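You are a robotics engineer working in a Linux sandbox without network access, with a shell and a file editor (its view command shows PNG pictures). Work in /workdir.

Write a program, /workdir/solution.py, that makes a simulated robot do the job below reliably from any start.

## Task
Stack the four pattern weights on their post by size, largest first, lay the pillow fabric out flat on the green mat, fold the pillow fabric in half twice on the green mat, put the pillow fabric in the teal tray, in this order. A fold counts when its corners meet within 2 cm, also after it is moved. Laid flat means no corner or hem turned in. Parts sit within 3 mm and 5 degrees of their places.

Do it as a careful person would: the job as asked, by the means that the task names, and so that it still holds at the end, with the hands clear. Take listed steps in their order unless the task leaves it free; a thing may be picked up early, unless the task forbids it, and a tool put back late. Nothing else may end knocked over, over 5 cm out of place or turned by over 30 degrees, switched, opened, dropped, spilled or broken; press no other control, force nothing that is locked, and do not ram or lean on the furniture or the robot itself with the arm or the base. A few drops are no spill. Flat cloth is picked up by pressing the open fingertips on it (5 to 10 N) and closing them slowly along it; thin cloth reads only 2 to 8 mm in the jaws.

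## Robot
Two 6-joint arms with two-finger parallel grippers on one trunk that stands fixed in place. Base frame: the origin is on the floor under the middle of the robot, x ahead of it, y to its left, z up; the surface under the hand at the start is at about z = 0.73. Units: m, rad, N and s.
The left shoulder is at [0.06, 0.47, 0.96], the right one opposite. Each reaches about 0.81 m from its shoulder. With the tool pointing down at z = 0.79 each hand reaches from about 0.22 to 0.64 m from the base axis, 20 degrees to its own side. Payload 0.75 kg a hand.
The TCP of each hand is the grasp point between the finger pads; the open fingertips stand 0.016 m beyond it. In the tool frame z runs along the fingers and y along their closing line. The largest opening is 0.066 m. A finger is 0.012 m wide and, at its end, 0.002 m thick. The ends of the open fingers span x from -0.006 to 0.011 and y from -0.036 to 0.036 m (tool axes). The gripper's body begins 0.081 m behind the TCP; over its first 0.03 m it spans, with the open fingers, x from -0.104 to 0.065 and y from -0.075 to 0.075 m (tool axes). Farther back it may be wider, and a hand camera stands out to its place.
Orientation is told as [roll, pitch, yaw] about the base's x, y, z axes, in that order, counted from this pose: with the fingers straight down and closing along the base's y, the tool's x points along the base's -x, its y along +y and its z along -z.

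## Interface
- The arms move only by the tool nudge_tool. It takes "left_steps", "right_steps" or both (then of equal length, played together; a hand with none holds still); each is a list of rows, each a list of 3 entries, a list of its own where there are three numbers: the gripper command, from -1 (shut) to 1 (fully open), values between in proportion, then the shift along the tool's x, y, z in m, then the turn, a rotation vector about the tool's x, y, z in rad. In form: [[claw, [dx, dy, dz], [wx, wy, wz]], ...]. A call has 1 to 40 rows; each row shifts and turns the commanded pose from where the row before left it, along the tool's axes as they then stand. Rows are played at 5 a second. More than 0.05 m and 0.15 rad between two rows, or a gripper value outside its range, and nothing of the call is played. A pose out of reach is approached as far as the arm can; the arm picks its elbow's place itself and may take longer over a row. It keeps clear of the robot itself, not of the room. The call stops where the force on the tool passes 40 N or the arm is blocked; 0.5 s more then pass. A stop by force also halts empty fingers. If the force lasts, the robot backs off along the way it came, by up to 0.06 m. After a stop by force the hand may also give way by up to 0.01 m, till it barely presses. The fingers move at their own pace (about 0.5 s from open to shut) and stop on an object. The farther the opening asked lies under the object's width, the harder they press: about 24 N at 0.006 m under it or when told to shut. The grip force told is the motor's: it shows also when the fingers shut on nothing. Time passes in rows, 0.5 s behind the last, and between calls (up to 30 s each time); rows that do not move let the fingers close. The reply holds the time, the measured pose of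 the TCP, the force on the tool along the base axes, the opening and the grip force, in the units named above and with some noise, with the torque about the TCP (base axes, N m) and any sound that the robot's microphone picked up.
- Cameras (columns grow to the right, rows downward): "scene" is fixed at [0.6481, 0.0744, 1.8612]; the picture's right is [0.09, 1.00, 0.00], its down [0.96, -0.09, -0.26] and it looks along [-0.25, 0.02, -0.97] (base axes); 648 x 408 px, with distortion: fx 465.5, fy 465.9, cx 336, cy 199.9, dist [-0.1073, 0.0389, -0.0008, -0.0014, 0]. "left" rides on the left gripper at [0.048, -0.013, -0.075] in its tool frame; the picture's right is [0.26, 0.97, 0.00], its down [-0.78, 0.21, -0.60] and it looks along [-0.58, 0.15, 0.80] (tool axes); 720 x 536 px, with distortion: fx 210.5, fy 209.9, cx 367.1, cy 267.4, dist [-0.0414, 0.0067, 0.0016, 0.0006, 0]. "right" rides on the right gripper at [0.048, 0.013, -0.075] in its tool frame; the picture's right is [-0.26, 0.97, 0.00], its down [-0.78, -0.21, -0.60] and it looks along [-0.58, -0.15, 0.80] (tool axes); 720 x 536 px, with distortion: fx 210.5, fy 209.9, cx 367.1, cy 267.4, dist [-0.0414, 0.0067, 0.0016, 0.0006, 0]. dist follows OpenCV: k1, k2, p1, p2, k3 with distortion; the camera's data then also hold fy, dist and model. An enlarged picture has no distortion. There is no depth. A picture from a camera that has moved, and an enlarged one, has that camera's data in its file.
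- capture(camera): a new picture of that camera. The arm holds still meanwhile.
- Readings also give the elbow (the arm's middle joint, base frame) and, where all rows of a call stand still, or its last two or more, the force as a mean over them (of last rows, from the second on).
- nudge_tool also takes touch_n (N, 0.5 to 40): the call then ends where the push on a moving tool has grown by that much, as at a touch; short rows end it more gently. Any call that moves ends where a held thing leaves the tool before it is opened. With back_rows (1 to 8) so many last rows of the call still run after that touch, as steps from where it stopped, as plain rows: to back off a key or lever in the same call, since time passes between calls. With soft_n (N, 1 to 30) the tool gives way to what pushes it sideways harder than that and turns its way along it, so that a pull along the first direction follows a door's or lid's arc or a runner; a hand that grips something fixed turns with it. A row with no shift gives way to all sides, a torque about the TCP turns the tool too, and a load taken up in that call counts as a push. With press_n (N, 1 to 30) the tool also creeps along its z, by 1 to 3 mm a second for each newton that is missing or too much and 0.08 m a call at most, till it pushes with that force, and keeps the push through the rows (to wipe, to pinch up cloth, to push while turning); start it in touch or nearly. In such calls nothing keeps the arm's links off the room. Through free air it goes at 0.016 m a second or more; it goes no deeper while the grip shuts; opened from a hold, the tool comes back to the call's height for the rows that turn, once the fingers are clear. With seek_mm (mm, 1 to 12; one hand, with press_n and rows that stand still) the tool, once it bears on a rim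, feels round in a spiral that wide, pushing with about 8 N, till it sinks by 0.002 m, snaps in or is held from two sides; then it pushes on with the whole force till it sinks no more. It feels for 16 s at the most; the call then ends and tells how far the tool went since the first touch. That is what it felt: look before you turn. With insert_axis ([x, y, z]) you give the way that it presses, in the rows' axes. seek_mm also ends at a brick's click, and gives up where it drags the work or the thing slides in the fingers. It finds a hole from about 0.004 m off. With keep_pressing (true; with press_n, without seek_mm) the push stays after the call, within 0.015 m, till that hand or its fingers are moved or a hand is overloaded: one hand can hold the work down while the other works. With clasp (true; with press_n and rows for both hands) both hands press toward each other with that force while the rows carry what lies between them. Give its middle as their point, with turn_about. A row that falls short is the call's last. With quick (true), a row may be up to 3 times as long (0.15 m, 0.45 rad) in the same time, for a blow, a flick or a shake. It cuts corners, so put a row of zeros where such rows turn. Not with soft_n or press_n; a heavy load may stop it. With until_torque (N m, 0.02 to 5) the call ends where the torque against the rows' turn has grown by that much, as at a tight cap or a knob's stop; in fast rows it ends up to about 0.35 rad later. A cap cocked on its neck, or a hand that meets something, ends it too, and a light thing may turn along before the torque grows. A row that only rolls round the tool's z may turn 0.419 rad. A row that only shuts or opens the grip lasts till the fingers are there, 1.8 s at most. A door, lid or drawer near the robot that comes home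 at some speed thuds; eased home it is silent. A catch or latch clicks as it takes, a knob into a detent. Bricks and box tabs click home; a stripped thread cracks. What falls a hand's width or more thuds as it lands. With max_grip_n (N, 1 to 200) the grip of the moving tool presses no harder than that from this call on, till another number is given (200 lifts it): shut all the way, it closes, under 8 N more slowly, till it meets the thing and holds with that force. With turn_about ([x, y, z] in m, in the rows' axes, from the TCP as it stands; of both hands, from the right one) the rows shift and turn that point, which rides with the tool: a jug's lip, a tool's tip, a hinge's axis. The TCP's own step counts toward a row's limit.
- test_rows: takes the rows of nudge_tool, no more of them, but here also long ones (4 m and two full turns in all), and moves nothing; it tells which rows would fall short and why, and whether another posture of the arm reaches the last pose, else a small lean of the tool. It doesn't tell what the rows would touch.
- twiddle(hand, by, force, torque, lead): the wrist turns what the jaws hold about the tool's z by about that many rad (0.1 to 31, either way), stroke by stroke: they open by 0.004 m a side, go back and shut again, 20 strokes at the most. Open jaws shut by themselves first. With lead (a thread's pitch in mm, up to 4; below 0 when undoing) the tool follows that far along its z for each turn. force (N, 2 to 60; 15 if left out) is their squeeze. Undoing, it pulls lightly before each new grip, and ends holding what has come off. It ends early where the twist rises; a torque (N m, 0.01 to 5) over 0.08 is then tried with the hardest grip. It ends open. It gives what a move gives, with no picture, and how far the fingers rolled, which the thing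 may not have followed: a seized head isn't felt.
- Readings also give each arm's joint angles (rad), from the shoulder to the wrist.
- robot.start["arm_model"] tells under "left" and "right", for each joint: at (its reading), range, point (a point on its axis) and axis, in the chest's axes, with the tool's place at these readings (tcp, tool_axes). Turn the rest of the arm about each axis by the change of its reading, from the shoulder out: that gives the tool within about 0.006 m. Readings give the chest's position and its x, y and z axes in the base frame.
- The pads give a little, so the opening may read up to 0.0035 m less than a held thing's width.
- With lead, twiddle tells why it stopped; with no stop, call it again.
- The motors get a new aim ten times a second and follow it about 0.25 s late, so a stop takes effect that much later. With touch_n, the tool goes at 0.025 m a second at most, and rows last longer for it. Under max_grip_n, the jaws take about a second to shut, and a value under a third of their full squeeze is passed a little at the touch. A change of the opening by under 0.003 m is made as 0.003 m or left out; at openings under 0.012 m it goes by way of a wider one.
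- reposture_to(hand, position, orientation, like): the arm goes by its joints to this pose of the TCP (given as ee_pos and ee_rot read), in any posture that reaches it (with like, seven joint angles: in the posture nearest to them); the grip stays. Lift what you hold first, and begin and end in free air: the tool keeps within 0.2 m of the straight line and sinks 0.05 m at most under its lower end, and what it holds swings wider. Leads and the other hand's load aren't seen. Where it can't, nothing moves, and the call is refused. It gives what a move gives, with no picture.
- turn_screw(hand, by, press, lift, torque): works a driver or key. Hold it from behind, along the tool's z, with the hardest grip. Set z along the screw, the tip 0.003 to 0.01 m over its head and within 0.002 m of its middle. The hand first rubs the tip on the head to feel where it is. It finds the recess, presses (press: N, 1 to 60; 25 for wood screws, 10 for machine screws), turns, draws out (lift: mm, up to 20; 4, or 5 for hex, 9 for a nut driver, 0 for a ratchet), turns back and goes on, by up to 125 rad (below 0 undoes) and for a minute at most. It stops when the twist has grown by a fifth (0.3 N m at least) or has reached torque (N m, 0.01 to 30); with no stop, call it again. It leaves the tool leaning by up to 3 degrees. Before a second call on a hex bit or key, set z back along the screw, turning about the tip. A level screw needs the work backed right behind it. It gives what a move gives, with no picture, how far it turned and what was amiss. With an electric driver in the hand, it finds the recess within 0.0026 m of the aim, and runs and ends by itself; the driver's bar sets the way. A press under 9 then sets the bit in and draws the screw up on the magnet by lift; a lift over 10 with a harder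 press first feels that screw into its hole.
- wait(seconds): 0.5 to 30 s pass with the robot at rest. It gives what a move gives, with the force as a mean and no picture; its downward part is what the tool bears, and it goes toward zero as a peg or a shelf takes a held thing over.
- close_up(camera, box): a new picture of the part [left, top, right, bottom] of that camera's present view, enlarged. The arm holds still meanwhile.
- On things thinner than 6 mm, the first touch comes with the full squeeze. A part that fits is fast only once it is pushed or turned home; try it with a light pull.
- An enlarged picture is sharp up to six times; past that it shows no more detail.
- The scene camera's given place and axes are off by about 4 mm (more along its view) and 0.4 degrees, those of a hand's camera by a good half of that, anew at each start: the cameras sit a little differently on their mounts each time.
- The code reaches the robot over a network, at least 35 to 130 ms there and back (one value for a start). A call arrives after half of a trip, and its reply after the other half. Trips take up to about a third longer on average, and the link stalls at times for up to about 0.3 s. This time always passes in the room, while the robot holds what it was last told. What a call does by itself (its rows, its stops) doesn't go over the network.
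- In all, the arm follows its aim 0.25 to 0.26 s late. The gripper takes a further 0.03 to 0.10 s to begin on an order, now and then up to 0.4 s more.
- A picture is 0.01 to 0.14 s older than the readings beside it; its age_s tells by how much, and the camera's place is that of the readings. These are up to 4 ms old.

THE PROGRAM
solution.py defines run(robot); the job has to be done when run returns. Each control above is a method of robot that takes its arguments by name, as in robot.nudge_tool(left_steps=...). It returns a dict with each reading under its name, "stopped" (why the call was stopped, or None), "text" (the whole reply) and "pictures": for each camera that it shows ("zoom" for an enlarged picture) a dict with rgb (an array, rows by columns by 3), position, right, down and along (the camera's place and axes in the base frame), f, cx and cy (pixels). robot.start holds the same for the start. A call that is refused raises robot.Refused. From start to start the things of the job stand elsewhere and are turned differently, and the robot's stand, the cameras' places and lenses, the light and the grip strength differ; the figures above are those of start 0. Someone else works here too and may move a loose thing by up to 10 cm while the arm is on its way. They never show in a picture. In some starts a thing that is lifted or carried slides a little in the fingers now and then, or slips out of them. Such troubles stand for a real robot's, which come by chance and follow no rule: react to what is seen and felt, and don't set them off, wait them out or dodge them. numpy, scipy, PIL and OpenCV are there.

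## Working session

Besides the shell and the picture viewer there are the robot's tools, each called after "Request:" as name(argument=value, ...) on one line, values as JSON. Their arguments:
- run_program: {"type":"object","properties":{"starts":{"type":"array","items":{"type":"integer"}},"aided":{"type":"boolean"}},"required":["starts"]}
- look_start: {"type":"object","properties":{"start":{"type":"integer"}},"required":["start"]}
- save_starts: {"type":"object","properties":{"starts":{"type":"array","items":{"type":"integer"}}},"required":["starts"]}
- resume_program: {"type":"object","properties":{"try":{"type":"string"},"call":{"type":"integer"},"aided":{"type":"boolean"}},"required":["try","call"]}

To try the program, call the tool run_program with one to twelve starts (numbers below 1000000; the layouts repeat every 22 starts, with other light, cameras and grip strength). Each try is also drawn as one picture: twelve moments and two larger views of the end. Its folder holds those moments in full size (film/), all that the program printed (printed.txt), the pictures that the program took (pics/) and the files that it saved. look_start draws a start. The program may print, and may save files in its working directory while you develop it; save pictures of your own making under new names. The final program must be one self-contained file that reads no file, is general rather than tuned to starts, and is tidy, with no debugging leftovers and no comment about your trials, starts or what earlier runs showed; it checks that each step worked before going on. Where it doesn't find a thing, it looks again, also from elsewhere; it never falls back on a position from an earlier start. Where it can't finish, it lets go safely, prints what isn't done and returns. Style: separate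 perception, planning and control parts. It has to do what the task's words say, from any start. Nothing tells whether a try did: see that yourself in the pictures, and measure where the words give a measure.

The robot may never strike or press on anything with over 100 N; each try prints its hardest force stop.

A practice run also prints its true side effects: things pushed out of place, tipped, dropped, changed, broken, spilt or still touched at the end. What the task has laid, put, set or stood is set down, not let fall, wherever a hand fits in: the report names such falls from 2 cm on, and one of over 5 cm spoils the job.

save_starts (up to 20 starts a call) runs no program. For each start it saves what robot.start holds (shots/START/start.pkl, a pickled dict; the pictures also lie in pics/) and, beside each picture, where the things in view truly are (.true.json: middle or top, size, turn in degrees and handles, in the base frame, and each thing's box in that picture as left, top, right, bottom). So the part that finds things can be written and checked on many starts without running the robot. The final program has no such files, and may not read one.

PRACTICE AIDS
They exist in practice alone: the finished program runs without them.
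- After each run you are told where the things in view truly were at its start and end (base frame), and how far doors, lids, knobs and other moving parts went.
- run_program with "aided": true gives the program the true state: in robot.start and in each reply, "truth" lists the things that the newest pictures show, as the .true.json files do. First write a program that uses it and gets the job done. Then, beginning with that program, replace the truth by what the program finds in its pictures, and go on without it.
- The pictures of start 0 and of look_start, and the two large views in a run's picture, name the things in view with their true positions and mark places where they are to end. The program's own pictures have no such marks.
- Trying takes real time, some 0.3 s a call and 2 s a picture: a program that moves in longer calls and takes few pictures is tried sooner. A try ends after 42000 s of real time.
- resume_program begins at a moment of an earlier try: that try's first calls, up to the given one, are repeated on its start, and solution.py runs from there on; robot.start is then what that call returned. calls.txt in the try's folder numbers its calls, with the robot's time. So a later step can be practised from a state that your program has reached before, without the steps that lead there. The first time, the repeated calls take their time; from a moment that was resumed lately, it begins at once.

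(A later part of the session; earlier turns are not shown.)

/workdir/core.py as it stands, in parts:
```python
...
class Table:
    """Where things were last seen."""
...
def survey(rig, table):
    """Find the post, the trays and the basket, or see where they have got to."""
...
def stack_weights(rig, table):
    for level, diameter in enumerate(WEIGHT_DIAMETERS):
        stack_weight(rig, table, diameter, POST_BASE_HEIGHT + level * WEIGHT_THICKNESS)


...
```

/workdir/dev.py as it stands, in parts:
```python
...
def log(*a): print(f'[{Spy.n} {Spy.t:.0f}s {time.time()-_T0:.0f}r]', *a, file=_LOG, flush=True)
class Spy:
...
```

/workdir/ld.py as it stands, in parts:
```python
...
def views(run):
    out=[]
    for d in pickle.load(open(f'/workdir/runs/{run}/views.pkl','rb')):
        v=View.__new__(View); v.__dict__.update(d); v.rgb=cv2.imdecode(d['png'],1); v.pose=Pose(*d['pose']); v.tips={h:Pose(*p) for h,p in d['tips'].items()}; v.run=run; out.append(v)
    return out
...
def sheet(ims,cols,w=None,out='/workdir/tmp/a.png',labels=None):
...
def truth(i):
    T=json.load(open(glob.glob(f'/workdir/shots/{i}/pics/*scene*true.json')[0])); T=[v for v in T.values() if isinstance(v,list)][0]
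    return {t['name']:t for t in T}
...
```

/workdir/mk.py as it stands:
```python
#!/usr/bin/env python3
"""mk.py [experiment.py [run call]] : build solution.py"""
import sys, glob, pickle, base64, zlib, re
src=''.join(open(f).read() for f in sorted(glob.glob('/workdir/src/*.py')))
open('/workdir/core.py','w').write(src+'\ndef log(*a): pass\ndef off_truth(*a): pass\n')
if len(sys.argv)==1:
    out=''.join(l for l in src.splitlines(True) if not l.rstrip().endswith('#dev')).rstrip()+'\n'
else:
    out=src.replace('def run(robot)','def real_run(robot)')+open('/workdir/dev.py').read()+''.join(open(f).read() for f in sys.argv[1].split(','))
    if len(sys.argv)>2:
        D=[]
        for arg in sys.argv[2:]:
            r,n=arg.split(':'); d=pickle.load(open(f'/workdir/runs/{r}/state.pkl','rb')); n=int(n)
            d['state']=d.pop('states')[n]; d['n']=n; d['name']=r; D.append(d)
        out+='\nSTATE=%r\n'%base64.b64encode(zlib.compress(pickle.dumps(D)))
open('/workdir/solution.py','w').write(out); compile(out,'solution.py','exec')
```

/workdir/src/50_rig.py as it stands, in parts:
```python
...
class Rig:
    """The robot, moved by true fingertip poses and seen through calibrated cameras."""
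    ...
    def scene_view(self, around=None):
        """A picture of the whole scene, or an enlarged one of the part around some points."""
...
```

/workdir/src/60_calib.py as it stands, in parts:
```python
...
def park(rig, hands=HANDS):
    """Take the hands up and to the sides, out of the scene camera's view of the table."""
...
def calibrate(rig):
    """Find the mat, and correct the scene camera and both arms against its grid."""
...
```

```bash
cd /workdir; cat > e18.py <<'E'
def main(robot):
    rig=Rig(robot); table=Table(calibrate(rig)); park(rig); survey(rig,table); stack_weights(rig,table); park(rig); rig.scene_view()
    P=np.array(Spy.truth['weight post']['centre'])
    log('NOTE',[( (1000*(np.array(Spy.truth[n+' pattern weight']['centre'])-[*P[:2],0.73])).round(1).tolist()) for n in ('large','medium','small','tiny')])
E
./mk.py e18.py
```

```text
(no output)
```

Request:
run_program(starts=[0,1,6,10,11,16], aided=true)

```text
start 0: the program ran to its end; ended at 262 s after 189 calls; force stops 0; side effects: none; picture: runs/023_start0/film.png
truly, at the start (base frame, m): weight post middle [0.554, -0.252, 0.772], turned 93.0 degrees; large pattern weight middle [0.424, -0.294, 0.744], turned -69.0 degrees; medium pattern weight middle [0.313, -0.263, 0.744], turned -69.0 degrees; small pattern weight middle [0.332, -0.328, 0.744], turned -79.0 degrees; tiny pattern weight middle [0.396, -0.222, 0.744], turned -69.0 degrees; pillow fabric middle [0.685, 0.479, 0.753], its own corners [[0.739, 0.59, 0.745], [0.573, 0.54, 0.739], [0.615, 0.371, 0.739], [0.809, 0.431, 0.747]], 27% lying open; green mat top [0.475, 0.075, 0.73], turned 90.0 degrees; fabric tray top [0.39, 0.48, 0.734], turned -93.0 degrees; pattern weight tray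 middle [0.369, -0.283, 0.736], turned -69.0 degrees; teal tray middle [0.39, 0.48, 0.75], turned -93.0 degrees
truly, at the end (base frame, m): weight post middle [0.554, -0.252, 0.772], turned 93.0 degrees; large pattern weight middle [0.424, -0.303, 0.744], turned -81.0 degrees; medium pattern weight middle [0.313, -0.263, 0.744], turned -69.0 degrees; small pattern weight middle [0.332, -0.328, 0.744], turned -79.0 degrees; tiny pattern weight middle [0.396, -0.222, 0.744], turned -69.0 degrees; pillow fabric middle [0.685, 0.479, 0.753], its own corners [[0.739, 0.59, 0.745], [0.573, 0.54, 0.739], [0.615, 0.371, 0.739], [0.809, 0.431, 0.747]], 27% lying open; green mat top [0.475, 0.075, 0.73], turned 90.0 degrees; fabric tray top [0.39, 0.48, 0.734], turned -93.0 degrees; pattern weight tray middle [0.369, -0.282, 0.736], turned -69.0 degrees; teal tray middle [0.39, 0.48, 0.75], turned -93.0 degrees
alibrate(rig)); park(rig); survey(rig,table); stack_weights(rig,table); park(rig); rig.scene_view()
                                                                               ~~~~~~~~~~~~~^^^^^^^^^^^
  File "solution.py", line 1199, in stack_weights
    stack_weight(rig, table, diameter, POST_BASE_HEIGHT + level * WEIGHT_THICKNESS)
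    ~~~~~~~~~~~~^^^^^^^^^^^^^^^^^^^^^^^^^^^^^^^^^^^^^^^^^^^^^^^^^^^^^^^^^^^^^^^^^^^
  File "solution.py", line 1194, in stack_weight
    raise StepFailed("a pattern weight does not go on the post")
<run_path>.StepFailed: a pattern weight does not go on the post

start 1: the program ran to its end; ended at 257 s after 225 calls; force stops 0; side effects: none; picture: runs/023_start1/film.png
truly, at the start (base frame, m): weight post middle [0.565, -0.33, 0.772], turned -36.0 degrees; large pattern weight middle [0.407, -0.416, 0.744], turned -94.0 degrees; medium pattern weight middle [0.318, -0.342, 0.744], turned -94.0 degrees; small pattern weight middle [0.332, -0.428, 0.744], turned -92.0 degrees; tiny pattern weight middle [0.412, -0.339, 0.744], turned -94.0 degrees; pillow fabric middle [0.647, 0.384, 0.753], its own corners [[0.761, 0.43, 0.745], [0.605, 0.505, 0.739], [0.523, 0.352, 0.739], [0.706, 0.266, 0.747]], 28% lying open; green mat top [0.475, -0.025, 0.73], turned 90.0 degrees; fabric tray top [0.37, 0.328, 0.734], turned -85.0 degrees; pattern weight tray middle [0.362, -0.383, 0.736], turned -94.0 degrees; teal tray middle [0.37, 0.328, 0.75], turned -85.0 degrees
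truly, at the end (base frame, m): weight post middle [0.547, -0.338, 0.772], turned -36.0 degrees; large pattern weight middle [0.547, -0.338, 0.751], turned -88.0 degrees; medium pattern weight middle [0.547, -0.338, 0.765], turned -112.0 degrees; small pattern weight middle [0.546, -0.338, 0.779], turned -121.0 degrees; tiny pattern weight middle [0.546, -0.338, 0.793], turned -123.0 degrees; pillow fabric middle [0.647, 0.384, 0.753], its own corners [[0.761, 0.43, 0.745], [0.605, 0.505, 0.739], [0.523, 0.352, 0.739], [0.706, 0.266, 0.747]], 28% lying open; green mat top [0.475, -0.025, 0.73], turned 90.0 degrees; fabric tray top [0.37, 0.328, 0.734], turned -85.0 degrees; teal tray middle [0.37, 0.328, 0.75], turned -85.0 degrees; pattern weight tray middle [0.36, -0.379, 0.736], turned -94.0 degrees

start 6: the program ran to its end; ended at 255 s after 235 calls; force stops 0; side effects: none; picture: runs/023_start6/film.png
truly, at the start (base frame, m): weight post middle [0.544, -0.309, 0.772], turned -153.0 degrees; large pattern weight middle [0.416, -0.442, 0.744], turned -94.0 degrees; medium pattern weight middle [0.328, -0.368, 0.744], turned -94.0 degrees; small pattern weight middle [0.325, -0.454, 0.744], turned -151.0 degrees; tiny pattern weight middle [0.421, -0.365, 0.744], turned -94.0 degrees; pillow fabric middle [0.656, 0.328, 0.753], its own corners [[0.773, 0.368, 0.745], [0.621, 0.451, 0.739], [0.53, 0.303, 0.739], [0.709, 0.207, 0.747]], 27% lying open; green mat top [0.475, -0.025, 0.73], turned 90.0 degrees; fabric tray top [0.366, 0.381, 0.734], turned -96.0 degrees; teal tray middle [0.366, 0.381, 0.75], turned -96.0 degrees; pattern weight tray middle [0.371, -0.409, 0.736], turned -94.0 degrees
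truly, at the end (base frame, m): weight post middle [0.511, -0.327, 0.772], turned -149.0 degrees; large pattern weight middle [0.512, -0.326, 0.751], turned -90.0 degrees; medium pattern weight middle [0.511, -0.327, 0.765], turned -95.0 degrees; small pattern weight middle [0.323, -0.457, 0.744], turned -145.0 degrees; tiny pattern weight middle [0.421, -0.365, 0.744], turned -94.0 degrees; pillow fabric middle [0.656, 0.328, 0.753], its own corners [[0.773, 0.368, 0.745], [0.621, 0.451, 0.739], [0.53, 0.303, 0.739], [0.709, 0.207, 0.747]], 27% lying open; green mat top [0.475, -0.025, 0.73], turned 90.0 degrees; fabric tray top [0.366, 0.381, 0.734], turned -96.0 degrees; pattern weight tray middle [0.371, -0.409, 0.736], turned -94.0 degrees; teal tray middle [0.366, 0.381, 0.75], turned -96.0 degrees
alibrate(rig)); park(rig); survey(rig,table); stack_weights(rig,table); park(rig); rig.scene_view()
                                                                               ~~~~~~~~~~~~~^^^^^^^^^^^
  File "solution.py", line 1199, in stack_weights
    stack_weight(rig, table, diameter, POST_BASE_HEIGHT + level * WEIGHT_THICKNESS)
    ~~~~~~~~~~~~^^^^^^^^^^^^^^^^^^^^^^^^^^^^^^^^^^^^^^^^^^^^^^^^^^^^^^^^^^^^^^^^^^^
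  File "solution.py", line 1194, in stack_weight
    raise StepFailed("a pattern weight does not go on the post")
<run_path>.StepFailed: a pattern weight does not go on the post

start 10: the program ran to its end; ended at 310 s after 220 calls; force stops 0; side effects: none; picture: runs/023_start10/film.png
truly, at the start (base frame, m): weight post middle [0.583, -0.274, 0.772], turned 79.0 degrees; large pattern weight middle [0.467, -0.388, 0.744], turned -84.0 degrees; medium pattern weight middle [0.367, -0.329, 0.744], turned -84.0 degrees; small pattern weight middle [0.375, -0.407, 0.744], turned -84.0 degrees; tiny pattern weight middle [0.477, -0.314, 0.744], turned 145.0 degrees; pillow fabric middle [0.664, 0.413, 0.753], its own corners [[0.736, 0.513, 0.745], [0.564, 0.493, 0.739], [0.577, 0.319, 0.739], [0.778, 0.345, 0.747]], 27% lying open; green mat top [0.525, 0.025, 0.73], turned 90.0 degrees; fabric tray top [0.407, 0.382, 0.734], turned -88.0 degrees; teal tray middle [0.407, 0.382, 0.75], turned -88.0 degrees; pattern weight tray middle [0.417, -0.363, 0.736], turned -84.0 degrees
truly, at the end (base frame, m): weight post middle [0.583, -0.276, 0.772], turned 79.0 degrees; large pattern weight middle [0.583, -0.276, 0.751], turned -85.0 degrees; medium pattern weight middle [0.362, -0.342, 0.744], turned -85.0 degrees; small pattern weight middle [0.375, -0.407, 0.744], turned -84.0 degrees; tiny pattern weight middle [0.477, -0.314, 0.744], turned 145.0 degrees; pillow fabric middle [0.664, 0.413, 0.753], its own corners [[0.736, 0.513, 0.745], [0.564, 0.493, 0.739], [0.577, 0.319, 0.739], [0.778, 0.345, 0.747]], 27% lying open; green mat top [0.525, 0.025, 0.73], turned 90.0 degrees; fabric tray top [0.407, 0.382, 0.734], turned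 -88.0 degrees; pattern weight tray middle [0.417, -0.363, 0.736], turned -84.0 degrees; teal tray middle [0.407, 0.382, 0.75], turned -88.0 degrees
alibrate(rig)); park(rig); survey(rig,table); stack_weights(rig,table); park(rig); rig.scene_view()
                                                                               ~~~~~~~~~~~~~^^^^^^^^^^^
  File "solution.py", line 1199, in stack_weights
    stack_weight(rig, table, diameter, POST_BASE_HEIGHT + level * WEIGHT_THICKNESS)
    ~~~~~~~~~~~~^^^^^^^^^^^^^^^^^^^^^^^^^^^^^^^^^^^^^^^^^^^^^^^^^^^^^^^^^^^^^^^^^^^
  File "solution.py", line 1194, in stack_weight
    raise StepFailed("a pattern weight does not go on the post")
<run_path>.StepFailed: a pattern weight does not go on the post

start 11: the program ran to its end; ended at 318 s after 220 calls; force stops 0; side effects: none; picture: runs/023_start11/film.png
truly, at the start (base frame, m): weight post middle [0.55, -0.311, 0.772], turned -159.0 degrees; large pattern weight middle [0.385, -0.442, 0.744], turned -89.0 degrees; medium pattern weight middle [0.291, -0.375, 0.744], turned -89.0 degrees; small pattern weight middle [0.277, -0.453, 0.744], turned -16.0 degrees; tiny pattern weight middle [0.394, -0.366, 0.744], turned 1.0 degrees; pillow fabric middle [0.659, 0.388, 0.753], its own corners [[0.718, 0.496, 0.745], [0.55, 0.454, 0.739], [0.584, 0.284, 0.739], [0.78, 0.334, 0.747]], 27% lying open; green mat top [0.475, -0.025, 0.73], turned 90.0 degrees; fabric tray top [0.379, 0.34, 0.734], turned -80.0 degrees; pattern weight tray middle [0.338, -0.413, 0.736], turned -89.0 degrees; teal tray middle [0.379, 0.34, 0.75], turned -80.0 degrees
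truly, at the end (base frame, m): weight post middle [0.549, -0.312, 0.772], turned -159.0 degrees; large pattern weight middle [0.549, -0.312, 0.751], turned -88.0 degrees; medium pattern weight middle [0.278, -0.364, 0.747], turned -83.0 degrees; small pattern weight middle [0.278, -0.456, 0.744], turned -15.0 degrees; tiny pattern weight middle [0.394, -0.368, 0.744], turned 1.0 degrees; pillow fabric middle [0.659, 0.388, 0.753], its own corners [[0.718, 0.496, 0.745], [0.55, 0.454, 0.739], [0.584, 0.284, 0.739], [0.78, 0.334, 0.747]], 27% lying open; green mat top [0.475, -0.025, 0.73], turned 90.0 degrees; fabric tray top [0.379, 0.34, 0.734], turned -80.0 degrees; pattern weight tray middle [0.337, -0.415, 0.736], turned -88.0 degrees; teal tray middle [0.379, 0.34, 0.75], turned -80.0 degrees
alibrate(rig)); park(rig); survey(rig,table); stack_weights(rig,table); park(rig); rig.scene_view()
                                                                               ~~~~~~~~~~~~~^^^^^^^^^^^
  File "solution.py", line 1199, in stack_weights
    stack_weight(rig, table, diameter, POST_BASE_HEIGHT + level * WEIGHT_THICKNESS)
    ~~~~~~~~~~~~^^^^^^^^^^^^^^^^^^^^^^^^^^^^^^^^^^^^^^^^^^^^^^^^^^^^^^^^^^^^^^^^^^^
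  File "solution.py", line 1194, in stack_weight
    raise StepFailed("a pattern weight does not go on the post")
<run_path>.StepFailed: a pattern weight does not go on the post

start 16: the program ran to its end; ended at 303 s after 210 calls; force stops 0; side effects: none; picture: runs/023_start16/film.png
truly, at the start (base frame, m): weight post middle [0.544, -0.306, 0.772], turned 114.0 degrees; large pattern weight middle [0.413, -0.442, 0.744], turned -95.0 degrees; medium pattern weight middle [0.327, -0.365, 0.744], turned -95.0 degrees; small pattern weight middle [0.32, -0.443, 0.744], turned -95.0 degrees; tiny pattern weight middle [0.398, -0.353, 0.744], turned 51.0 degrees; pillow fabric middle [0.684, 0.364, 0.753], its own corners [[0.747, 0.47, 0.745], [0.577, 0.434, 0.739], [0.606, 0.262, 0.739], [0.804, 0.306, 0.747]], 27% lying open; green mat top [0.475, -0.025, 0.73], turned 90.0 degrees; fabric tray top [0.37, 0.356, 0.734], turned -90.0 degrees; teal tray middle [0.37, 0.356, 0.75], turned -90.0 degrees; pattern weight tray middle [0.369, -0.407, 0.736], turned -95.0 degrees
truly, at the end (base frame, m): weight post middle [0.544, -0.306, 0.772], turned 114.0 degrees; large pattern weight middle [0.543, -0.307, 0.751], turned -95.0 degrees; medium pattern weight middle [0.325, -0.37, 0.744], turned -88.0 degrees; small pattern weight middle [0.32, -0.443, 0.744], turned -95.0 degrees; tiny pattern weight middle [0.398, -0.353, 0.744], turned 51.0 degrees; pillow fabric middle [0.684, 0.364, 0.753], its own corners [[0.747, 0.47, 0.745], [0.577, 0.434, 0.739], [0.606, 0.262, 0.739], [0.804, 0.306, 0.747]], 27% lying open; green mat top [0.475, -0.025, 0.73], turned 90.0 degrees; fabric tray top [0.37, 0.356, 0.734], turned -90.0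 degrees; pattern weight tray middle [0.369, -0.407, 0.736], turned -95.0 degrees; teal tray middle [0.37, 0.356, 0.75], turned -90.0 degrees
alibrate(rig)); park(rig); survey(rig,table); stack_weights(rig,table); park(rig); rig.scene_view()
                                                                               ~~~~~~~~~~~~~^^^^^^^^^^^
  File "solution.py", line 1199, in stack_weights
    stack_weight(rig, table, diameter, POST_BASE_HEIGHT + level * WEIGHT_THICKNESS)
    ~~~~~~~~~~~~^^^^^^^^^^^^^^^^^^^^^^^^^^^^^^^^^^^^^^^^^^^^^^^^^^^^^^^^^^^^^^^^^^^
  File "solution.py", line 1194, in stack_weight
    raise StepFailed("a pattern weight does not go on the post")
<run_path>.StepFailed: a pattern weight does not go on the post
```

```bash
cd /workdir; sed -n '/\[3[6-9] /,$p' runs/023_start0/log.txt | cut -c1-230 | head -60; echo; sed -n '/\[3[6-9] /,$p' runs/023_start1/log.txt | cut -c1-230 | head -100
```

```text
[37 32s 44r] post [ 0.5514 -0.2487] 0.79 ('off', [0.4, 1.3], 0.772)
[37 32s 45r] teal tray [0.3877 0.479 ] 0.83 ('off', [0.7, -3.0], 0.75)
[37 32s 45r] basket [0.6834 0.4744] 0.51 ('off', [-0.6, -3.6], 0.76)
[37 32s 48r] weight tray [ 0.3649 -0.2816] 0.8 ('off', [-1.1, -0.6], 0.736)
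[39 36s 50r] post [ 0.5514 -0.2486] 0.78 ('off', [0.4, 1.4], 0.772)
[39 36s 51r] teal tray [0.3877 0.4789] 0.83 ('off', [0.7, -3.1], 0.75)
[39 36s 52r] basket [0.6834 0.4744] 0.51 ('off', [-0.6, -3.6], 0.76)
[39 36s 54r] weight tray [ 0.365  -0.2813] 0.8 ('off', [-1.0, -0.3], 0.736)
[40 36s 55r] weight 0.058 [ 0.421  -0.2906] 0.8 ('off', [0.0, 1.4], 0.744)
[40 36s 55r] weight 0.05 [ 0.3101 -0.2606] 0.88 ('off', [0.1, 0.4], 0.744)
[40 36s 56r] weight 0.042 [ 0.3294 -0.3248] 0.82 ('off', [0.4, 1.2], 0.744)
[40 36s 56r] weight 0.034 [ 0.3936 -0.219 ] 0.9 ('off', [0.6, 1.0], 0.744)
[43 41s 59r] weight 0.058 [ 0.4201 -0.2918] 0.77 ('off', [-0.9, 0.2], 0.744)
[44 42s 60r]    right [ 0.4219 -0.2914  0.7593] err [ 1.  -1.  -1.6] [-0.1  0.3 -0.3] F [1.3, 1.3, 2.4] o 0.066 q [ 0.44  0.53  1.82  0.01  0.83 -0.02]
[45 43s 60r]    right [ 0.4198 -0.292   0.7417] err [ 0.7 -1.2 -1. ] [-0.   0.3 -0.3] F [2.3, 1.0, 1.1] o 0.066 q [ 0.44  0.57  1.84  0.01  0.78 -0.02]
[45 43s 60r] grasp [ 0.4201 -0.2918  0.741 ]
[46 44s 62r]    right [ 0.4198 -0.2922  0.7412] err [ 0.7 -1.4 -1.5] [-0.3  0.  -0.4] F [1.5, -0.8, 7.5] o 0.0575 q [ 0.44  0.57  1.84 -0.    0.77 -0.  ]
[47 47s 65r]    >> nudge_tool ['stopped in row 7 (right hand): the held thing left the tool; the commanded pose is now the measured one']
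[47 47s 65r] STOP stopped in row 7 (right hand): the held thing left the tool; the commanded pose is now the measured one
[49 48s 67r] hole [-0.0074  0.0185] 0.1043122187256813 ('off', [92.8, 120.1], 0.744) [0.09, 0.09, 0.1, 0.1, 0.1, 0.09, 0.1, 0.1] 0.8519374050389058
[54 54s 71r] post [ 0.551  -0.2506] 0.76 ('off', [0.0, -0.6], 0.772)
[54 54s 71r] NOTE stack 10.6 0.13
[56 56s 73r] post [ 0.5514 -0.2486] 0.78 ('off', [0.4, 1.4], 0.772)
[56 56s 74r] teal tray [0.3877 0.4797] 0.83 ('off', [0.7, -2.3], 0.75)
[56 56s 74r] basket [0.6833 0.4745] 0.51 ('off', [-0.7, -3.5], 0.76)
[56 56s 75r] weight tray [ 0.365  -0.2813] 0.8 ('off', [-1.0, -0.3], 0.736)
[57 56s 76r] weight 0.058 [ 0.4229 -0.2887] 0.81 ('off', [-0.1, 1.3], 0.744)
[57 56s 76r] weight 0.05 [ 0.3101 -0.2605] 0.88 ('off', [0.1, 0.5], 0.744)
[57 56s 76r] weight 0.042 [ 0.3294 -0.3248] 0.81 ('off', [0.4, 1.2], 0.744)
[57 56s 77r] weight 0.034 [ 0.3936 -0.2189] 0.9 ('off', [0.6, 1.1], 0.744)
[60 62s 80r] weight 0.058 [ 0.4219 -0.2898] 0.77 ('off', [-1.1, 0.2], 0.744)
[61 63s 81r]    right [ 0.4217 -0.2889  0.7616] err [ 1.2 -1.  -0.4] [-0.1  0.2 -0.3] F [2.5, -0.8, 1.9] o 0.0655 q [ 0.45  0.53  1.82  0.    0.83 -0.01]
[62 64s 81r]    right [ 0.4215 -0.2893  0.7402] err [ 0.8 -0.6 -1.2] [-0.1  0.2 -0.3] F [1.3, 1.5, 2.2] o 0.0655 q [ 0.44  0.58  1.82  0.    0.78 -0.01]
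[62 64s 81r] grasp [ 0.4219 -0.2898  0.741 ]
[63 65s 84r]    right [ 0.4217 -0.2899  0.7391] err [ 1.  -1.1 -2.3] [-0.2  0.2 -0.1] F [1.2, 0.7, 7.5] o 0.0575 q [ 0.44  0.58  1.82  0.    0.78 -0.01]
[65 68s 88r] hole [0.0013 0.0004] 0.6226621270179749 ('off', [0.4, -0.5], 0.851) [0.46, 0.48, 0.54, 0.6, 0.62, 0.61, 0.57, 0.5] 0.846700041785904
[65 68s 88r] post [ 0.5499 -0.2497] 0.36 ('off', [-1.1, 0.3], 0.772)
[67 71s 92r] post [ 0.5514 -0.2486] 0.78 ('off', [0.4, 1.4], 0.772)
[67 71s 93r] teal tray [0.3877 0.4792] 0.83 ('off', [0.7, -2.8], 0.75)
[67 71s 94r] basket [0.6834 0.4745] 0.51 ('off', [-0.6, -3.5], 0.76)
[67 71s 94r] weight tray [ 0.3655 -0.2812] 0.78 ('off', [-0.5, -1.2], 0.736)
[69 75s 99r] hole [0.0013 0.0004] 0.6448341608047485 ('off', [-0.2, -0.5], 0.854) [0.5, 0.52, 0.56, 0.62, 0.64, 0.64, 0.58, 0.52] 0.8500792845700103
[69 75s 99r] post [ 0.5497 -0.2494] 0.37 ('off', [-1.3, 0.6], 0.772)
[71 78s 102r] post [ 0.5513 -0.2486] 0.78 ('off', [0.3, 1.4], 0.772)
[71 78s 103r] teal tray [0.3877 0.479 ] 0.83 ('off', [0.7, -3.0], 0.75)
[71 78s 103r] basket [0.6834 0.4745] 0.51 ('off', [-0.6, -3.5], 0.76)
[71 78s 104r] weight tray [ 0.3652 -0.2813] 0.78 ('off', [-0.8, -1.3], 0.736)
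[73 83s 109r] hole [0.0013 0.0003] 0.6330097317695618 ('off', [0.4, -0.3], 0.853) [0.49, 0.5, 0.55, 0.61, 0.63, 0.63, 0.57, 0.51] 0.8485888240230783
[73 83s 109r] post [ 0.55   -0.2494] 0.36 ('off', [-1.0, 0.6], 0.772)
[75 86s 112r] post [ 0.5513 -0.2486] 0.78 ('off', [0.3, 1.4], 0.772)
[75 86s 113r] teal tray [0.3877 0.4789] 0.83 ('off', [0.7, -3.1], 0.75)
[75 86s 113r] basket [0.6833 0.4745] 0.51 ('off', [-0.7, -3.5], 0.76)
[75 86s 113r] weight tray [ 0.3652 -0.2812] 0.78 ('off', [-0.8, -1.2], 0.736)
[75 86s 113r] NOTE back
[81 95s 122r] post [ 0.551  -0.2505] 0.76 ('off', [-0.0, -0.5], 0.772)
[81 95s 122r] NOTE stack 10.4 0.15
[83 98s 124r] post [ 0.5513 -0.2486] 0.79 ('off', [0.3, 1.4], 0.772)
[83 98s 125r] teal tray [0.3878 0.4798] 0.83 ('off', [0.8, -2.2], 0.75)
[83 98s 125r] basket [0.6833 0.4745] 0.51 ('off', [-0.7, -3.5], 0.76)
[83 98s 125r] weight tray [ 0.365  -0.2813] 0.8 ('off', [-1.0, -1.3], 0.736)

[37 33s 51r] post [ 0.5707 -0.3302] 0.79 ('off', [0.7, 0.8], 0.772)
[37 33s 52r] teal tray [0.3768 0.3262] 0.83 ('off', [1.8, -0.8], 0.75)
[37 33s 53r] basket [0.6497 0.3778] 0.66 ('off', [-1.3, -2.2], 0.76)
[37 33s 56r] weight tray [ 0.3652 -0.3876] 0.76 ('off', [-1.8, -3.6], 0.736)
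[39 37s 59r] post [ 0.5709 -0.3302] 0.79 ('off', [0.9, 0.8], 0.772)
[39 37s 60r] teal tray [0.3761 0.3262] 0.84 ('off', [1.1, -0.8], 0.75)
[39 37s 60r] basket [0.65   0.3778] 0.66 ('off', [-1.0, -2.2], 0.76)
[39 37s 61r] weight tray [ 0.3653 -0.3875] 0.75 ('off', [-1.7, -3.5], 0.736)
[40 37s 62r] weight 0.058 [ 0.4117 -0.4158] 0.81 ('off', [-0.3, 1.2], 0.744)
[40 37s 62r] weight 0.05 [ 0.3239 -0.3416] 0.87 ('off', [0.9, 1.4], 0.744)
[40 37s 62r] weight 0.042 [ 0.3369 -0.4276] 0.82 ('off', [-0.1, 1.4], 0.744)
[40 37s 62r] weight 0.034 [ 0.4171 -0.3391] 0.87 ('off', [0.1, 0.9], 0.744)
[43 42s 66r] weight 0.058 [ 0.4109 -0.4174] 0.77 ('off', [-1.1, -0.4], 0.744)
[44 43s 67r]    right [ 0.4113 -0.4165  0.7599] err [-1.6 -0.1 -2. ] [-0.   0.1 -0.1] F [1.0, 0.5, 1.1] o 0.066 q [ 0.16  0.41  2.06 -0.    0.7  -0.13]
[45 44s 67r]    right [ 0.4111 -0.4168  0.7415] err [-1.4  0.6 -1.5] [ 0.1  0.2 -0.2] F [1.4, -0.1, 1.8] o 0.066 q [ 0.15  0.46  2.06  0.    0.65 -0.13]
[45 44s 67r] grasp [ 0.4109 -0.4174  0.741 ]
[46 46s 70r]    right [ 0.4108 -0.417   0.7412] err [-1.7  0.3 -1.8] [-0.   0.3  0.1] F [-1.1, -0.4, 5.4] o 0.0561 q [ 0.15  0.46  2.06  0.    0.65 -0.14]
[47 48s 72r]    >> nudge_tool ['stopped in row 4 (right hand): the held thing left the tool; the commanded pose is now the measured one']
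[47 48s 72r] STOP stopped in row 4 (right hand): the held thing left the tool; the commanded pose is now the measured one
[49 50s 74r] hole [-0.0095  0.0169] 0.1045704185962677 ('off', [168.7, 40.3], 0.744) [0.1, 0.1, 0.09, 0.09, 0.09, 0.09, 0.1, 0.09] 0.8509336578208689
[54 56s 79r] post [ 0.5699 -0.3314] 0.77 ('off', [-0.1, -0.4], 0.772)
[54 56s 79r] NOTE stack 10.5 0.20
[56 59s 81r] post [ 0.5707 -0.3305] 0.79 ('off', [0.7, 0.5], 0.772)
[56 59s 82r] teal tray [0.3768 0.3262] 0.83 ('off', [1.8, -0.8], 0.75)
[56 59s 83r] basket [0.6499 0.3778] 0.66 ('off', [-1.1, -2.2], 0.76)
[56 59s 83r] weight tray [ 0.3652 -0.3876] 0.76 ('off', [-1.8, -3.6], 0.736)
[57 59s 85r] weight 0.058 [ 0.4095 -0.4173] 0.81 ('off', [0.5, 1.7], 0.744)
[57 59s 85r] weight 0.05 [ 0.3239 -0.3417] 0.87 ('off', [0.9, 1.3], 0.744)
[57 59s 85r] weight 0.042 [ 0.3368 -0.4276] 0.82 ('off', [0.9, 1.4], 0.744)
[57 59s 85r] weight 0.034 [ 0.4171 -0.3391] 0.87 ('off', [0.1, 0.9], 0.744)
[60 64s 88r] weight 0.058 [ 0.4084 -0.4184] 0.76 ('off', [-0.6, 0.6], 0.744)
[61 65s 89r]    right [ 0.4081 -0.4177  0.7617] err [-1.7  0.1  1.2] [-0.1  0.4  0.2] F [1.4, 0.9, 1.5] o 0.066 q [ 0.15  0.4   2.07 -0.    0.71 -0.14]
[62 66s 90r]    right [ 0.4075 -0.4181  0.7386] err [-2.6  0.4 -1.2] [0.  0.5 0.3] F [0.2, -0.1, 2.2] o 0.066 q [ 0.15  0.47  2.07  0.    0.64 -0.14]
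[62 66s 90r] grasp [ 0.4084 -0.4184  0.741 ]
[63 68s 92r]    right [ 0.4081 -0.4184  0.7384] err [-2.   0.1 -1.4] [-0.1  0.4  0. ] F [0.9, 1.8, 5.7] o 0.0558 q [ 0.15  0.47  2.07 -0.    0.64 -0.14]
[65 70s 96r] hole [0.0019 0.0007] 0.734277606010437 ('off', [0.3, -0.1], 0.855) [0.54, 0.61, 0.67, 0.72, 0.73, 0.71, 0.65, 0.56] 0.850427596657853
[65 70s 96r] post [ 0.5697 -0.3322] 0.61 ('off', [-0.3, -1.2], 0.772)
[66 72s 98r] lower [-3.1  1.6 -7.7] [9.0, 2.6, -3.9]
[67 73s 98r] lower [ 3.  -2.   0.4] [-7.9, -1.9, -2.3]
[68 74s 99r] lower [-1.6  0.8 -1.5] [3.0, -0.1, -1.3]
[69 75s 100r] lower [0.1 0.4 0.5] [-7.7, -2.5, -2.0]
[70 76s 101r] lower [ 0.4 -0.   0.6] [1.8, 1.0, 0.3]
[71 77s 102r] lower [-1.2 -0.1  0.6] [1.9, 0.7, -0.3]
[72 78s 103r] lower [-0.8 -0.4 -1.6] [-0.7, -1.1, -0.1]
[73 79s 104r] lower [-1.3 -0.4 -0.5] [-4.7, -1.4, 1.0]
[74 79s 105r] post [ 0.5683 -0.3321] 0.52 ('off', [-0.7, -0.1], 0.772)
[78 83s 109r] post [ 0.5681 -0.3328] 0.78 ('off', [-0.9, -0.8], 0.772)
[78 83s 109r] NOTE stack 0.4 0.75
[81 87s 112r] weight 0.05 [ 0.3227 -0.3432] 0.86 ('off', [-0.3, -0.2], 0.744)
[82 88s 113r]    right [ 0.3243 -0.3416  0.7615] err [-0.3 -0.4  1.7] [0.2 0.2 0.4] F [1.4, 0.0, 1.9] o 0.0656 q [ 0.45  0.28  2.3   0.01  0.59 -0.15]
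[83 89s 113r]    right [ 0.3227 -0.3434  0.7395] err [-0.4 -0.5  0.2] [0.2 0.2 0.4] F [0.6, 0.8, 1.9] o 0.0656 q [ 0.45  0.35  2.31  0.02  0.51 -0.16]
[83 89s 113r] grasp [ 0.3227 -0.3432  0.741 ]
[84 91s 115r]    right [ 0.3226 -0.344   0.7384] err [-0.5 -1.2 -0.9] [0.2 0.2 0.3] F [1.5, 1.3, 8.4] o 0.049 q [ 0.45  0.35  2.31  0.02  0.51 -0.16]
[86 93s 119r] hole [0.0015 0.0003] 0.7508100271224976 ('off', [-0.3, 0.1], 0.857) [0.64, 0.65, 0.71, 0.74, 0.75, 0.73, 0.67, 0.66] 0.8531856413779506
[86 93s 119r] post [ 0.5672 -0.3312] 0.44 ('off', [-1.8, 0.8], 0.772)
[88 97s 122r] post [ 0.5692 -0.33  ] 0.83 ('off', [0.2, 2.0], 0.772)
[88 97s 123r] teal tray [0.3761 0.3262] 0.83 ('off', [1.1, -0.8], 0.75)
[88 97s 123r] basket [0.65   0.3778] 0.66 ('off', [-1.0, -2.2], 0.76)
[88 97s 124r] weight tray [ 0.3654 -0.3875] 0.75 ('off', [-1.6, -3.5], 0.736)
[90 101s 128r] hole [0.0015 0.0003] 0.7519359588623047 ('off', [-0.0, -0.6], 0.854) [0.63, 0.65, 0.7, 0.74, 0.75, 0.73, 0.68, 0.67] 0.8497953245912667
[90 101s 128r] post [ 0.5674 -0.3315] 0.48 ('off', [-1.6, 0.5], 0.772)
[91 103s 130r] lower [-2.5 -1.4 -3.9] [9.9, 2.6, -3.2]
[92 104s 130r] lower [1.  0.8 3.1] [-6.4, -2.3, -1.5]
[93 105s 131r] lower [ 0.3  0.8 -1.1] [1.2, 0.3, -0.1]
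[94 106s 132r] lower [-0.9  0.  -0.7] [-0.5, 0.4, 0.4]
[95 106s 132r] lower [ 0.2 -0.6  1.1] [-0.7, -1.3, 1.4]
[96 108s 134r] lower [ 0.6 -0.8  0.7] [3.1, 0.1, 0.9]
[97 108s 135r] lower [ 0.2 -0.8 -0.4] [2.4, 0.5, 0.9]
[98 110s 136r] lower [-0.4 -0.6 -0.2] [1.9, -1.1, 0.0]
[99 110s 137r] post [ 0.5675 -0.3321] 0.46 ('off', [0.5, -0.1], 0.772)
[103 113s 140r] post [ 0.5671 -0.3328] 0.77 ('off', [0.1, -0.8], 0.772)
[103 113s 140r] NOTE stack 0.8 0.80
[106 117s 143r] weight 0.042 [ 0.3354 -0.4292] 0.81 ('off', [-1.6, -0.2], 0.744)
[107 118s 144r]    right [ 0.3366 -0.427   0.7626] err [ 1.3  0.7 -0.5] [-0.1  0.1  0.3] F [1.5, 0.1, 1.0] o 0.0561 q [ 0.16  0.25  2.36 -0.    0.57 -0.33]
[108 119s 145r]    right [ 0.3359 -0.4302  0.7414] err [ 1.7 -0.3 -0.1] [-0.1  0.2  0.2] F [-0.8, 0.5, 9.7] o 0.0561 q [ 0.15  0.32  2.36 -0.    0.5  -0.33]
[108 119s 145r] grasp [ 0.3354 -0.4292  0.741 ]
[109 120s 146r]    right [ 0.3373 -0.4323  0.7413] err [ 3.1 -2.4 -0.2] [ 0. -0.  0.] F [0.9, -1.7, 10.3] o 0.0411 q [ 0.14  0.32  2.36 -0.    0.49 -0.34]
[111 123s 151r] hole [0.0018 0.0006] 0.6894807815551758 ('off', [0.2, -0.2], 0.853) [0.47, 0.52, 0.54, 0.57, 0.61, 0.66, 0.68, 0.69] 0.8509093726911692
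[111 123s 151r] post [ 0.5667 -0.3332] 0.73 ('off', [-0.3, -1.2], 0.772)
[112 125s 152r] lower [-1.3  2.5 -0.2] [3.4, 1.0, 0.1]
[113 126s 153r] lower [ 0.6 -3.5  0.5] [0.0, 0.2, 0.5]
[114 126s 154r] lower [0.3 1.2 0. ] [2.1, 0.4, 0.9]
[115 127s 154r] lower [ 0.7 -0.1 -0.4] [1.4, 0.7, 1.2]
[116 128s 155r] lower [0.5 0.5 0.8] [2.5, 0.3, 0.8]
[117 129s 157r] lower [0.6 0.4 0.4] [3.3, 1.8, 1.0]
[118 130s 159r] lower [-0.   0.1 -0.2] [0.5, 1.3, 0.7]
[119 131s 161r] lower [-1.1 -0.3  1.9] [-3.6, -0.7, 7.4]
[120 131s 162r] post [ 0.5658 -0.3333] 0.43 ('off', [-0.2, -0.3], 0.772)
[120 131s 162r] NOTE back
[126 140s 170r] post [ 0.5634 -0.3346] 0.81 ('off', [-0.6, -0.6], 0.772)
[126 140s 170r] NOTE stack 6.2 0.42
[128 143s 173r] post [ 0.5634 -0.3353] 0.78 ('off', [-0.6, -1.3], 0.772)
[128 143s 173r] teal tray [0.3768 0.3262] 0.83 ('off', [1.8, -0.8], 0.75)
[128 143s 174r] basket [0.6499 0.3778] 0.66 ('off', [-1.1, -2.2], 0.76)
[128 143s 174r] weight tray [ 0.3637 -0.3833] 0.75 ('off', [-1.3, -3.3], 0.736)
[129 143s 176r] weight 0.042 [ 0.3376 -0.4277] 0.8 ('off', [0.6, 1.3], 0.744)
[129 143s 176r] weight 0.034 [ 0.4159 -0.3355] 0.87 ('off', [-0.1, 1.5], 0.744)
[132 149s 179r] weight 0.042 [ 0.3364 -0.4297] 0.82 ('off', [-0.6, -0.7], 0.744)
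[133 150s 180r]    right [ 0.3368 -0.4276  0.76  ] err [ 0.5 -1.9  1.1] [-0.  -0.1  0.1] F [0.1, -0.7, 1.7] o 0.0551 q [ 0.16  0.25  2.36 -0.    0.56 -0.72]
[134 151s 180r]    right [ 0.3366 -0.4292  0.7393] err [ 0.7 -1.4 -0.6] [0.  0.2 0.5] F [1.1, 1.2, 1.8] o 0.0551 q [ 0.16  0.33  2.36  0.    0.49 -0.74]
```

```bash
cd /workdir; for s in 0 1 6 10 11 16; do echo == $s; grep -E "STOP|NOTE|hole|lower" runs/023_start$s/log.txt | grep -vE "lower" | cut -c1-110 | awk '{printf "%s | ", $0}' | sed 's/stopped in row//g; s/(right hand): the held thing left the tool; the commanded pose is now the//g' | cut -c1-1500; echo; done; python3 - <<'E'
from ld import *
ims=[];lab=[]
for r,ns in (('023_start0',(43,49,65,69)),('023_start1',(65,74,78,86,99,111,120,126))):
    for v in views(r):
        if v.n in ns: ims.append(v.rgb[8:528,40:680]); lab.append(f'{r} {v.n}')
sheet(ims,4,480,labels=lab)
E
```

```text
== 0
[47 47s 65r] STOP  7  m | [49 48s 67r] hole [-0.0074  0.0185] 0.1043122187256813 ('off', [92.8, 120.1], 0.744) [0.09, 0.09, 0.1, 0.1, 0. | [54 54s 71r] NOTE stack 10.6 0.13 | [65 68s 88r] hole [0.0013 0.0004] 0.6226621270179749 ('off', [0.4, -0.5], 0.851) [0.46, 0.48, 0.54, 0.6, 0.62, | [69 75s 99r] hole [0.0013 0.0004] 0.6448341608047485 ('off', [-0.2, -0.5], 0.854) [0.5, 0.52, 0.56, 0.62, 0.64 | [73 83s 109r] hole [0.0013 0.0003] 0.6330097317695618 ('off', [0.4, -0.3], 0.853) [0.49, 0.5, 0.55, 0.61, 0.63 | [75 86s 113r] NOTE back | [81 95s 122r] NOTE stack 10.4 0.15 | [92 109s 136r] hole [0.0029 0.0013] 0.6091835498809814 ('off', [-0.3, -0.5], 0.85) [0.43, 0.47, 0.49, 0.52, 0. | [96 116s 146r] hole [0.0029 0.0013] 0.6157344579696655 ('off', [-0.2, -0.5], 0.851) [0.44, 0.48, 0.51, 0.53, 0 | [100 124s 157r] hole [0.0029 0.0013] 0.614501953125 ('off', [0.8, -0.5], 0.851) [0.44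, 0.48, 0.5, 0.53, 0.59,  | [102 127s 162r] NOTE back | [108 137s 172r] NOTE stack 10.5 0.14 | [119 151s 188r] hole [0.0006 0.0001] 0.6250897645950317 ('off', [0.0, 0.1], 0.85) [0.37, 0.43, 0.45, 0.51, 0.5 | [123 158s 197r] hole [0.0006 0.0001] 0.6361137628555298 ('off', [0.7, -0.3], 0.851) [0.38, 0.45, 0.48, 0.52, 0 | [127 166s 208r] hole [0.0006 0.0001] 0.6251777410507202 ('off', [0.5, -0.5], 0.849) [0.38, 0.43, 0.47, 0.5, 0. | [129 169s 213r] NOTE back | [135 178s 221r] NOTE stack 10.5 0.15 | [146 192s 238r] hole [0.0024 0.0008] 0.616766095161438 ('off', [1.2, -0.1], 0.851) [0.48, 0.51, 0.56, 0.61, 0. 

== 1
[47 48s 72r] STOP  4  m | [49 50s 74r] hole [-0.0095  0.0169] 0.1045704185962677 ('off', [168.7, 40.3], 0.744) [0.1, 0.1, 0.09, 0.09, 0. | [54 56s 79r] NOTE stack 10.5 0.20 | [65 70s 96r] hole [0.0019 0.0007] 0.734277606010437 ('off', [0.3, -0.1], 0.855) [0.54, 0.61, 0.67, 0.72, 0.73, | [78 83s 109r] NOTE stack 0.4 0.75 | [86 93s 119r] hole [0.0015 0.0003] 0.7508100271224976 ('off', [-0.3, 0.1], 0.857) [0.64, 0.65, 0.71, 0.74, 0.7 | [90 101s 128r] hole [0.0015 0.0003] 0.7519359588623047 ('off', [-0.0, -0.6], 0.854) [0.63, 0.65, 0.7, 0.74, 0. | [103 113s 140r] NOTE stack 0.8 0.80 | [111 123s 151r] hole [0.0018 0.0006] 0.6894807815551758 ('off', [0.2, -0.2], 0.853) [0.47, 0.52, 0.54, 0.57, 0 | [120 131s 162r] NOTE back | [126 140s 170r] NOTE stack 6.2 0.42 | [137 155s 186r] hole [0.001  0.0005] 0.683969259262085 ('off', [0.1, 0.1], 0.855) [0.55, 0.58, 0.62, 0.65, 0.6 | [146 164s 197r] NOTE back | [152 172s 207r] NOTE stack 6.1 0.43 | [163 188s 223r] hole [0.0007 0.0003] 0.6905021667480469 ('off', [0.2, 0.4], 0.855) [0.53, 0.56, 0.59, 0.63, 0. | [172 196s 235r] NOTE back | [178 205s 244r] NOTE stack 5.8 0.43 | [189 220s 261r] hole [0.0018 0.0007] 0.6764646768569946 ('off',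 [0.2, 0.5], 0.855) [0.46, 0.5, 0.53, 0.56, 0.6 | [202 233s 277r] NOTE stack 1.0 0.71 | [210 242s 287r] hole [0.0012 0.0006] 0.6142940521240234 ('off', [-0.9, 0.1], 0.853) [0.47, 0.5, 0.54, 0.59, 0. | [223 254s 305r] NOTE stack 1.0 0.81 | [225 256s 307r] NOTE [[0.0, 0.0, 21.0], [0.0, 0.0, 35.0], [-1.0, 0.0, 49.

== 6
[48 46s 69r] hole [0.001  0.0004] 0.7577149868011475 ('off', [0.1, 0.2], 0.852) [0.45, 0.52, 0.58, 0.66, 0.73, | [61 57s 82r] NOTE stack 1.0 0.79 | [69 66s 92r] hole [0.0009 0.0004] 0.7234088182449341 ('off', [-0.1, -0.1], 0.855) [0.58, 0.63, 0.65, 0.67, 0.7 | [82 78s 103r] NOTE stack 0.7 0.84 | [90 87s 111r] hole [0.001  0.0005] 0.7073537111282349 ('off', [0.6, 0.2], 0.851) [0.5, 0.54, 0.56, 0.61, 0.67, | [99 95s 122r] NOTE back | [105 103s 130r] NOTE stack 5.8 0.46 | [116 117s 145r] hole [0.0017 0.0006] 0.7096244692802429 ('off', [0.0, 0.3], 0.854) [0.52, 0.56, 0.59, 0.66, 0. | [125 125s 156r] NOTE back | [131 133s 164r] NOTE stack 5.8 0.49 | [142 147s 179r] hole [0.0014 0.0006] 0.7086402177810669 ('off', [0.3, 0.6], 0.855) [0.56, 0.59, 0.63, 0.69, 0. | [151 155s 190r] NOTE back | [157 163s 198r] NOTE stack 6.3 0.48 | [168 178s 214r] hole [0.0019 0.0008] 0.7099367380142212 ('off', [-0.4, -0.0], 0.857) [0.55, 0.58, 0.63, 0.69,  | [177 185s 224r] NOTE back | [183 194s 232r] NOTE stack 5.6 0.46 | [194 208s 248r] hole [0.0012 0.0006] 0.7053580284118652 ('off', [0.3, 0.1], 0.853) [0.57, 0.6, 0.65, 0.69, 0.7 | [203 216s 259r] NOTE back | [209 225s 267r] NOTE stack 5.7 0.47 | [220 239s 283r] hole [0.0024 0.0009] 0.7099887728691101 ('off', [-0.5, 0.1], 0.856) [0.52, 0.57, 0.64, 0.69, 0 | [229 246s 294r] NOTE back | [235 254s 302r] NOTE stack 6.0 0.50 | 

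== 10
[48 48s 70r] hole [0.001  0.0007] 0.7309511303901672 ('off', [1.0, -0.2], 0.852) [0.35, 0.42, 0.5, 0.59, 0.66, | [61 61s 83r] NOTE stack 0.8 0.76 | [69 70s 94r] hole [0.002  0.0009] 0.6843881607055664 ('off', [0.1, -0.2], 0.853) [0.6, 0.63, 0.64, 0.67, 0.68, | [73 78s 105r] hole [0.002  0.0009] 0.6894255876541138 ('off', [0.0, 0.3], 0.854) [0.6, 0.64, 0.64, 0.67, 0.69, | [77 86s 115r] hole [0.0016 0.0009] 0.6875513792037964 ('off', [-0.2, -0.0], 0.851) [0.61, 0.63, 0.64, 0.67, 0. | [79 89s 119r] NOTE back | [85 98s 127r] NOTE stack 3.3 0.52 | [96 112s 142r] hole [0.0017 0.0008] 0.6961511969566345 ('off', [0.9, -0.4], 0.852) [0.59, 0.63, 0.65, 0.65, 0. | [100 120s 152r] hole [0.0017 0.0008] 0.6953622102737427 ('off', [0.0, 0.0], 0.851) [0.6, 0.63, 0.64, 0.65, 0.6 | [104 128s 163r] hole [0.0017 0.0008] 0.6969925761222839 ('off', [0.7, 0.2], 0.85) [0.6, 0.63, 0.65, 0.66, 0.68 | [106 131s 168r] NOTE back | [112 140s 176r] NOTE stack 3.6 0.49 | [123 155s 191r] hole [0.0009 0.0005] 0.6996051073074341 ('off', [0.3, 0.5], 0.851) [0.62, 0.65, 0.65, 0.67, 0. | [127 162s 202r] hole [0.0009 0.0005] 0.7062779664993286 ('off', [0.1, 0.4], 0.853) [0.61, 0.65, 0.66, 0.67, 0. | [131 170s 212r] hole [0.0009 0.0004] 0.6960263252258301 ('off', [-0.0, 0.0], 0.854) [0.6, 0.63, 0.65, 0.67, 0. | [133 173s 217r] NOTE back | [139 183s 225r] NOTE stack 3.7 0.51 | [150 197s 241r] hole [0.002  0.0009] 0.691038966178894 ('off', [0.5, 0.4], 0.852) [0.6, 0.63, 0.64, 0.66, 0.69 | [154 205s 251r] hole [0.002 

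== 11
[48 48s 69r] hole [0.0022 0.0008] 0.6891355514526367 ('off', [1.9, -0.1], 0.852) [0.38, 0.45, 0.51, 0.58, 0.63 | [61 61s 82r] NOTE stack 0.6 0.72 | [69 71s 93r] hole [0.0007 0.0007] 0.6867629885673523 ('off', [0.3, 0.2], 0.855) [0.59, 0.62, 0.63, 0.65, 0.67, | [73 78s 104r] hole [0.0012 0.0006] 0.6926876306533813 ('off', [1.1, -0.1], 0.855) [0.59, 0.62, 0.63, 0.65, 0.6 | [77 86s 114r] hole [0.0012 0.0006] 0.6951389312744141 ('off', [1.3, -0.1], 0.854) [0.58, 0.61, 0.63, 0.65, 0.6 | [79 89s 118r] NOTE back | [85 99s 126r] NOTE stack 4.5 0.50 | [96 114s 141r] hole [0.0014 0.0007] 0.698310911655426 ('off', [1.0, -0.6], 0.855) [0.61, 0.62, 0.64, 0.67, 0.6 | [100 121s 151r] hole [0.0014 0.0007] 0.68918377161026 ('off', [1.3, -0.0], 0.855) [0.6, 0.61, 0.63, 0.66, 0.68 | [104 129s 162r] hole [0.0014 0.0007] 0.6994970440864563 ('off', [1.1, 0.6], 0.854) [0.59, 0.61, 0.63, 0.67, 0. | [106 132s 167r] NOTE back | [112 142s 175r] NOTE stack 4.4 0.47 | [123 156s 191r] hole [0.0019 0.0009] 0.6883246302604675 ('off', [1.1, -0.3], 0.854) [0.56, 0.6, 0.61, 0.63, 0. | [127 164s 202r] hole [0.0019 0.0009] 0.6925607919692993 ('off', [0.5, 0.1], 0.856) [0.57, 0.6, 0.62, 0.63, 0.6 | [131 172s 212r] hole [0.002  0.0009] 0.691596508026123 ('off', [0.8, -0.3], 0.852) [0.58, 0.62, 0.62, 0.64, 0. | [133 175s 217r] NOTE back | [139 184s 224r] NOTE stack 4.1 0.49 | [150 199s 240r] hole [-0.0001  0.0003] 0.6974704265594482 ('off', [1.3, 0.1], 0.854) [0.52, 0.57, 0.61, 0.63,  | [154 206s 250r] hole [-0.000

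== 16
[48 50s 74r] hole [0.0023 0.0006] 0.7179573774337769 ('off', [0.2, 0.5], 0.852) [0.37, 0.44, 0.53, 0.6, 0.64,  | [61 64s 87r] NOTE stack 0.7 0.74 | [69 73s 98r] hole [0.0013 0.0005] 0.6929194927215576 ('off', [0.2, -0.4], 0.853) [0.6, 0.64, 0.66, 0.67, 0.69, | [73 81s 108r] hole [0.0013 0.0004] 0.6930575370788574 ('off', [0.1, 0.0], 0.852) [0.6, 0.64, 0.65, 0.66, 0.69, | [77 89s 117r] hole [0.0013 0.0004] 0.7013925909996033 ('off', [-0.2, 0.0], 0.853) [0.61, 0.65, 0.66, 0.67, 0.6 | [79 92s 122r] NOTE back | [85 102s 130r] NOTE stack 4.4 0.51 | [96 117s 145r] hole [-0.0012 -0.0005] 0.7107152938842773 ('off', [-0.1, -0.5], 0.854) [0.55, 0.62, 0.66, 0.67, | [100 125s 154r] hole [-0.0019 -0.0005] 0.7032843232154846 ('off', [0.3, 0.2], 0.853) [0.5, 0.57, 0.63, 0.67, 0 | [104 132s 164r] hole [-0.0019 -0.0005] 0.7040624618530273 ('off', [-0.8, -0.6], 0.852) [0.49, 0.57, 0.63, 0.66 | [106 136s 169r] NOTE back | [112 146s 178r] NOTE stack 4.1 0.52 | [123 161s 194r] hole [0.002  0.0006] 0.6909965872764587 ('off', [-0.1, 0.3], 0.852) [0.6, 0.64, 0.65, 0.66, 0. | [127 169s 203r] hole [0.0021 0.0007] 0.6869935393333435 ('off', [-0.0, -0.3], 0.853) [0.56, 0.61, 0.64, 0.64,  | [131 177s 213r] hole [0.0028 0.0008] 0.638374924659729 ('off', [0.6, -0.3], 0.852) [0.37, 0.4, 0.43, 0.47, 0.5 | [133 180s 218r] NOTE back | [139 190s 228r] NOTE stack 4.5 0.49 | [150 206s 245r] hole [0.0004 0.    ] 0.6990233063697815 ('off', [0.4, 0.4], 0.854) [0.61, 0.65, 0.66, 0.68, 0. | [154 214s 255r] hole [-0.00
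```

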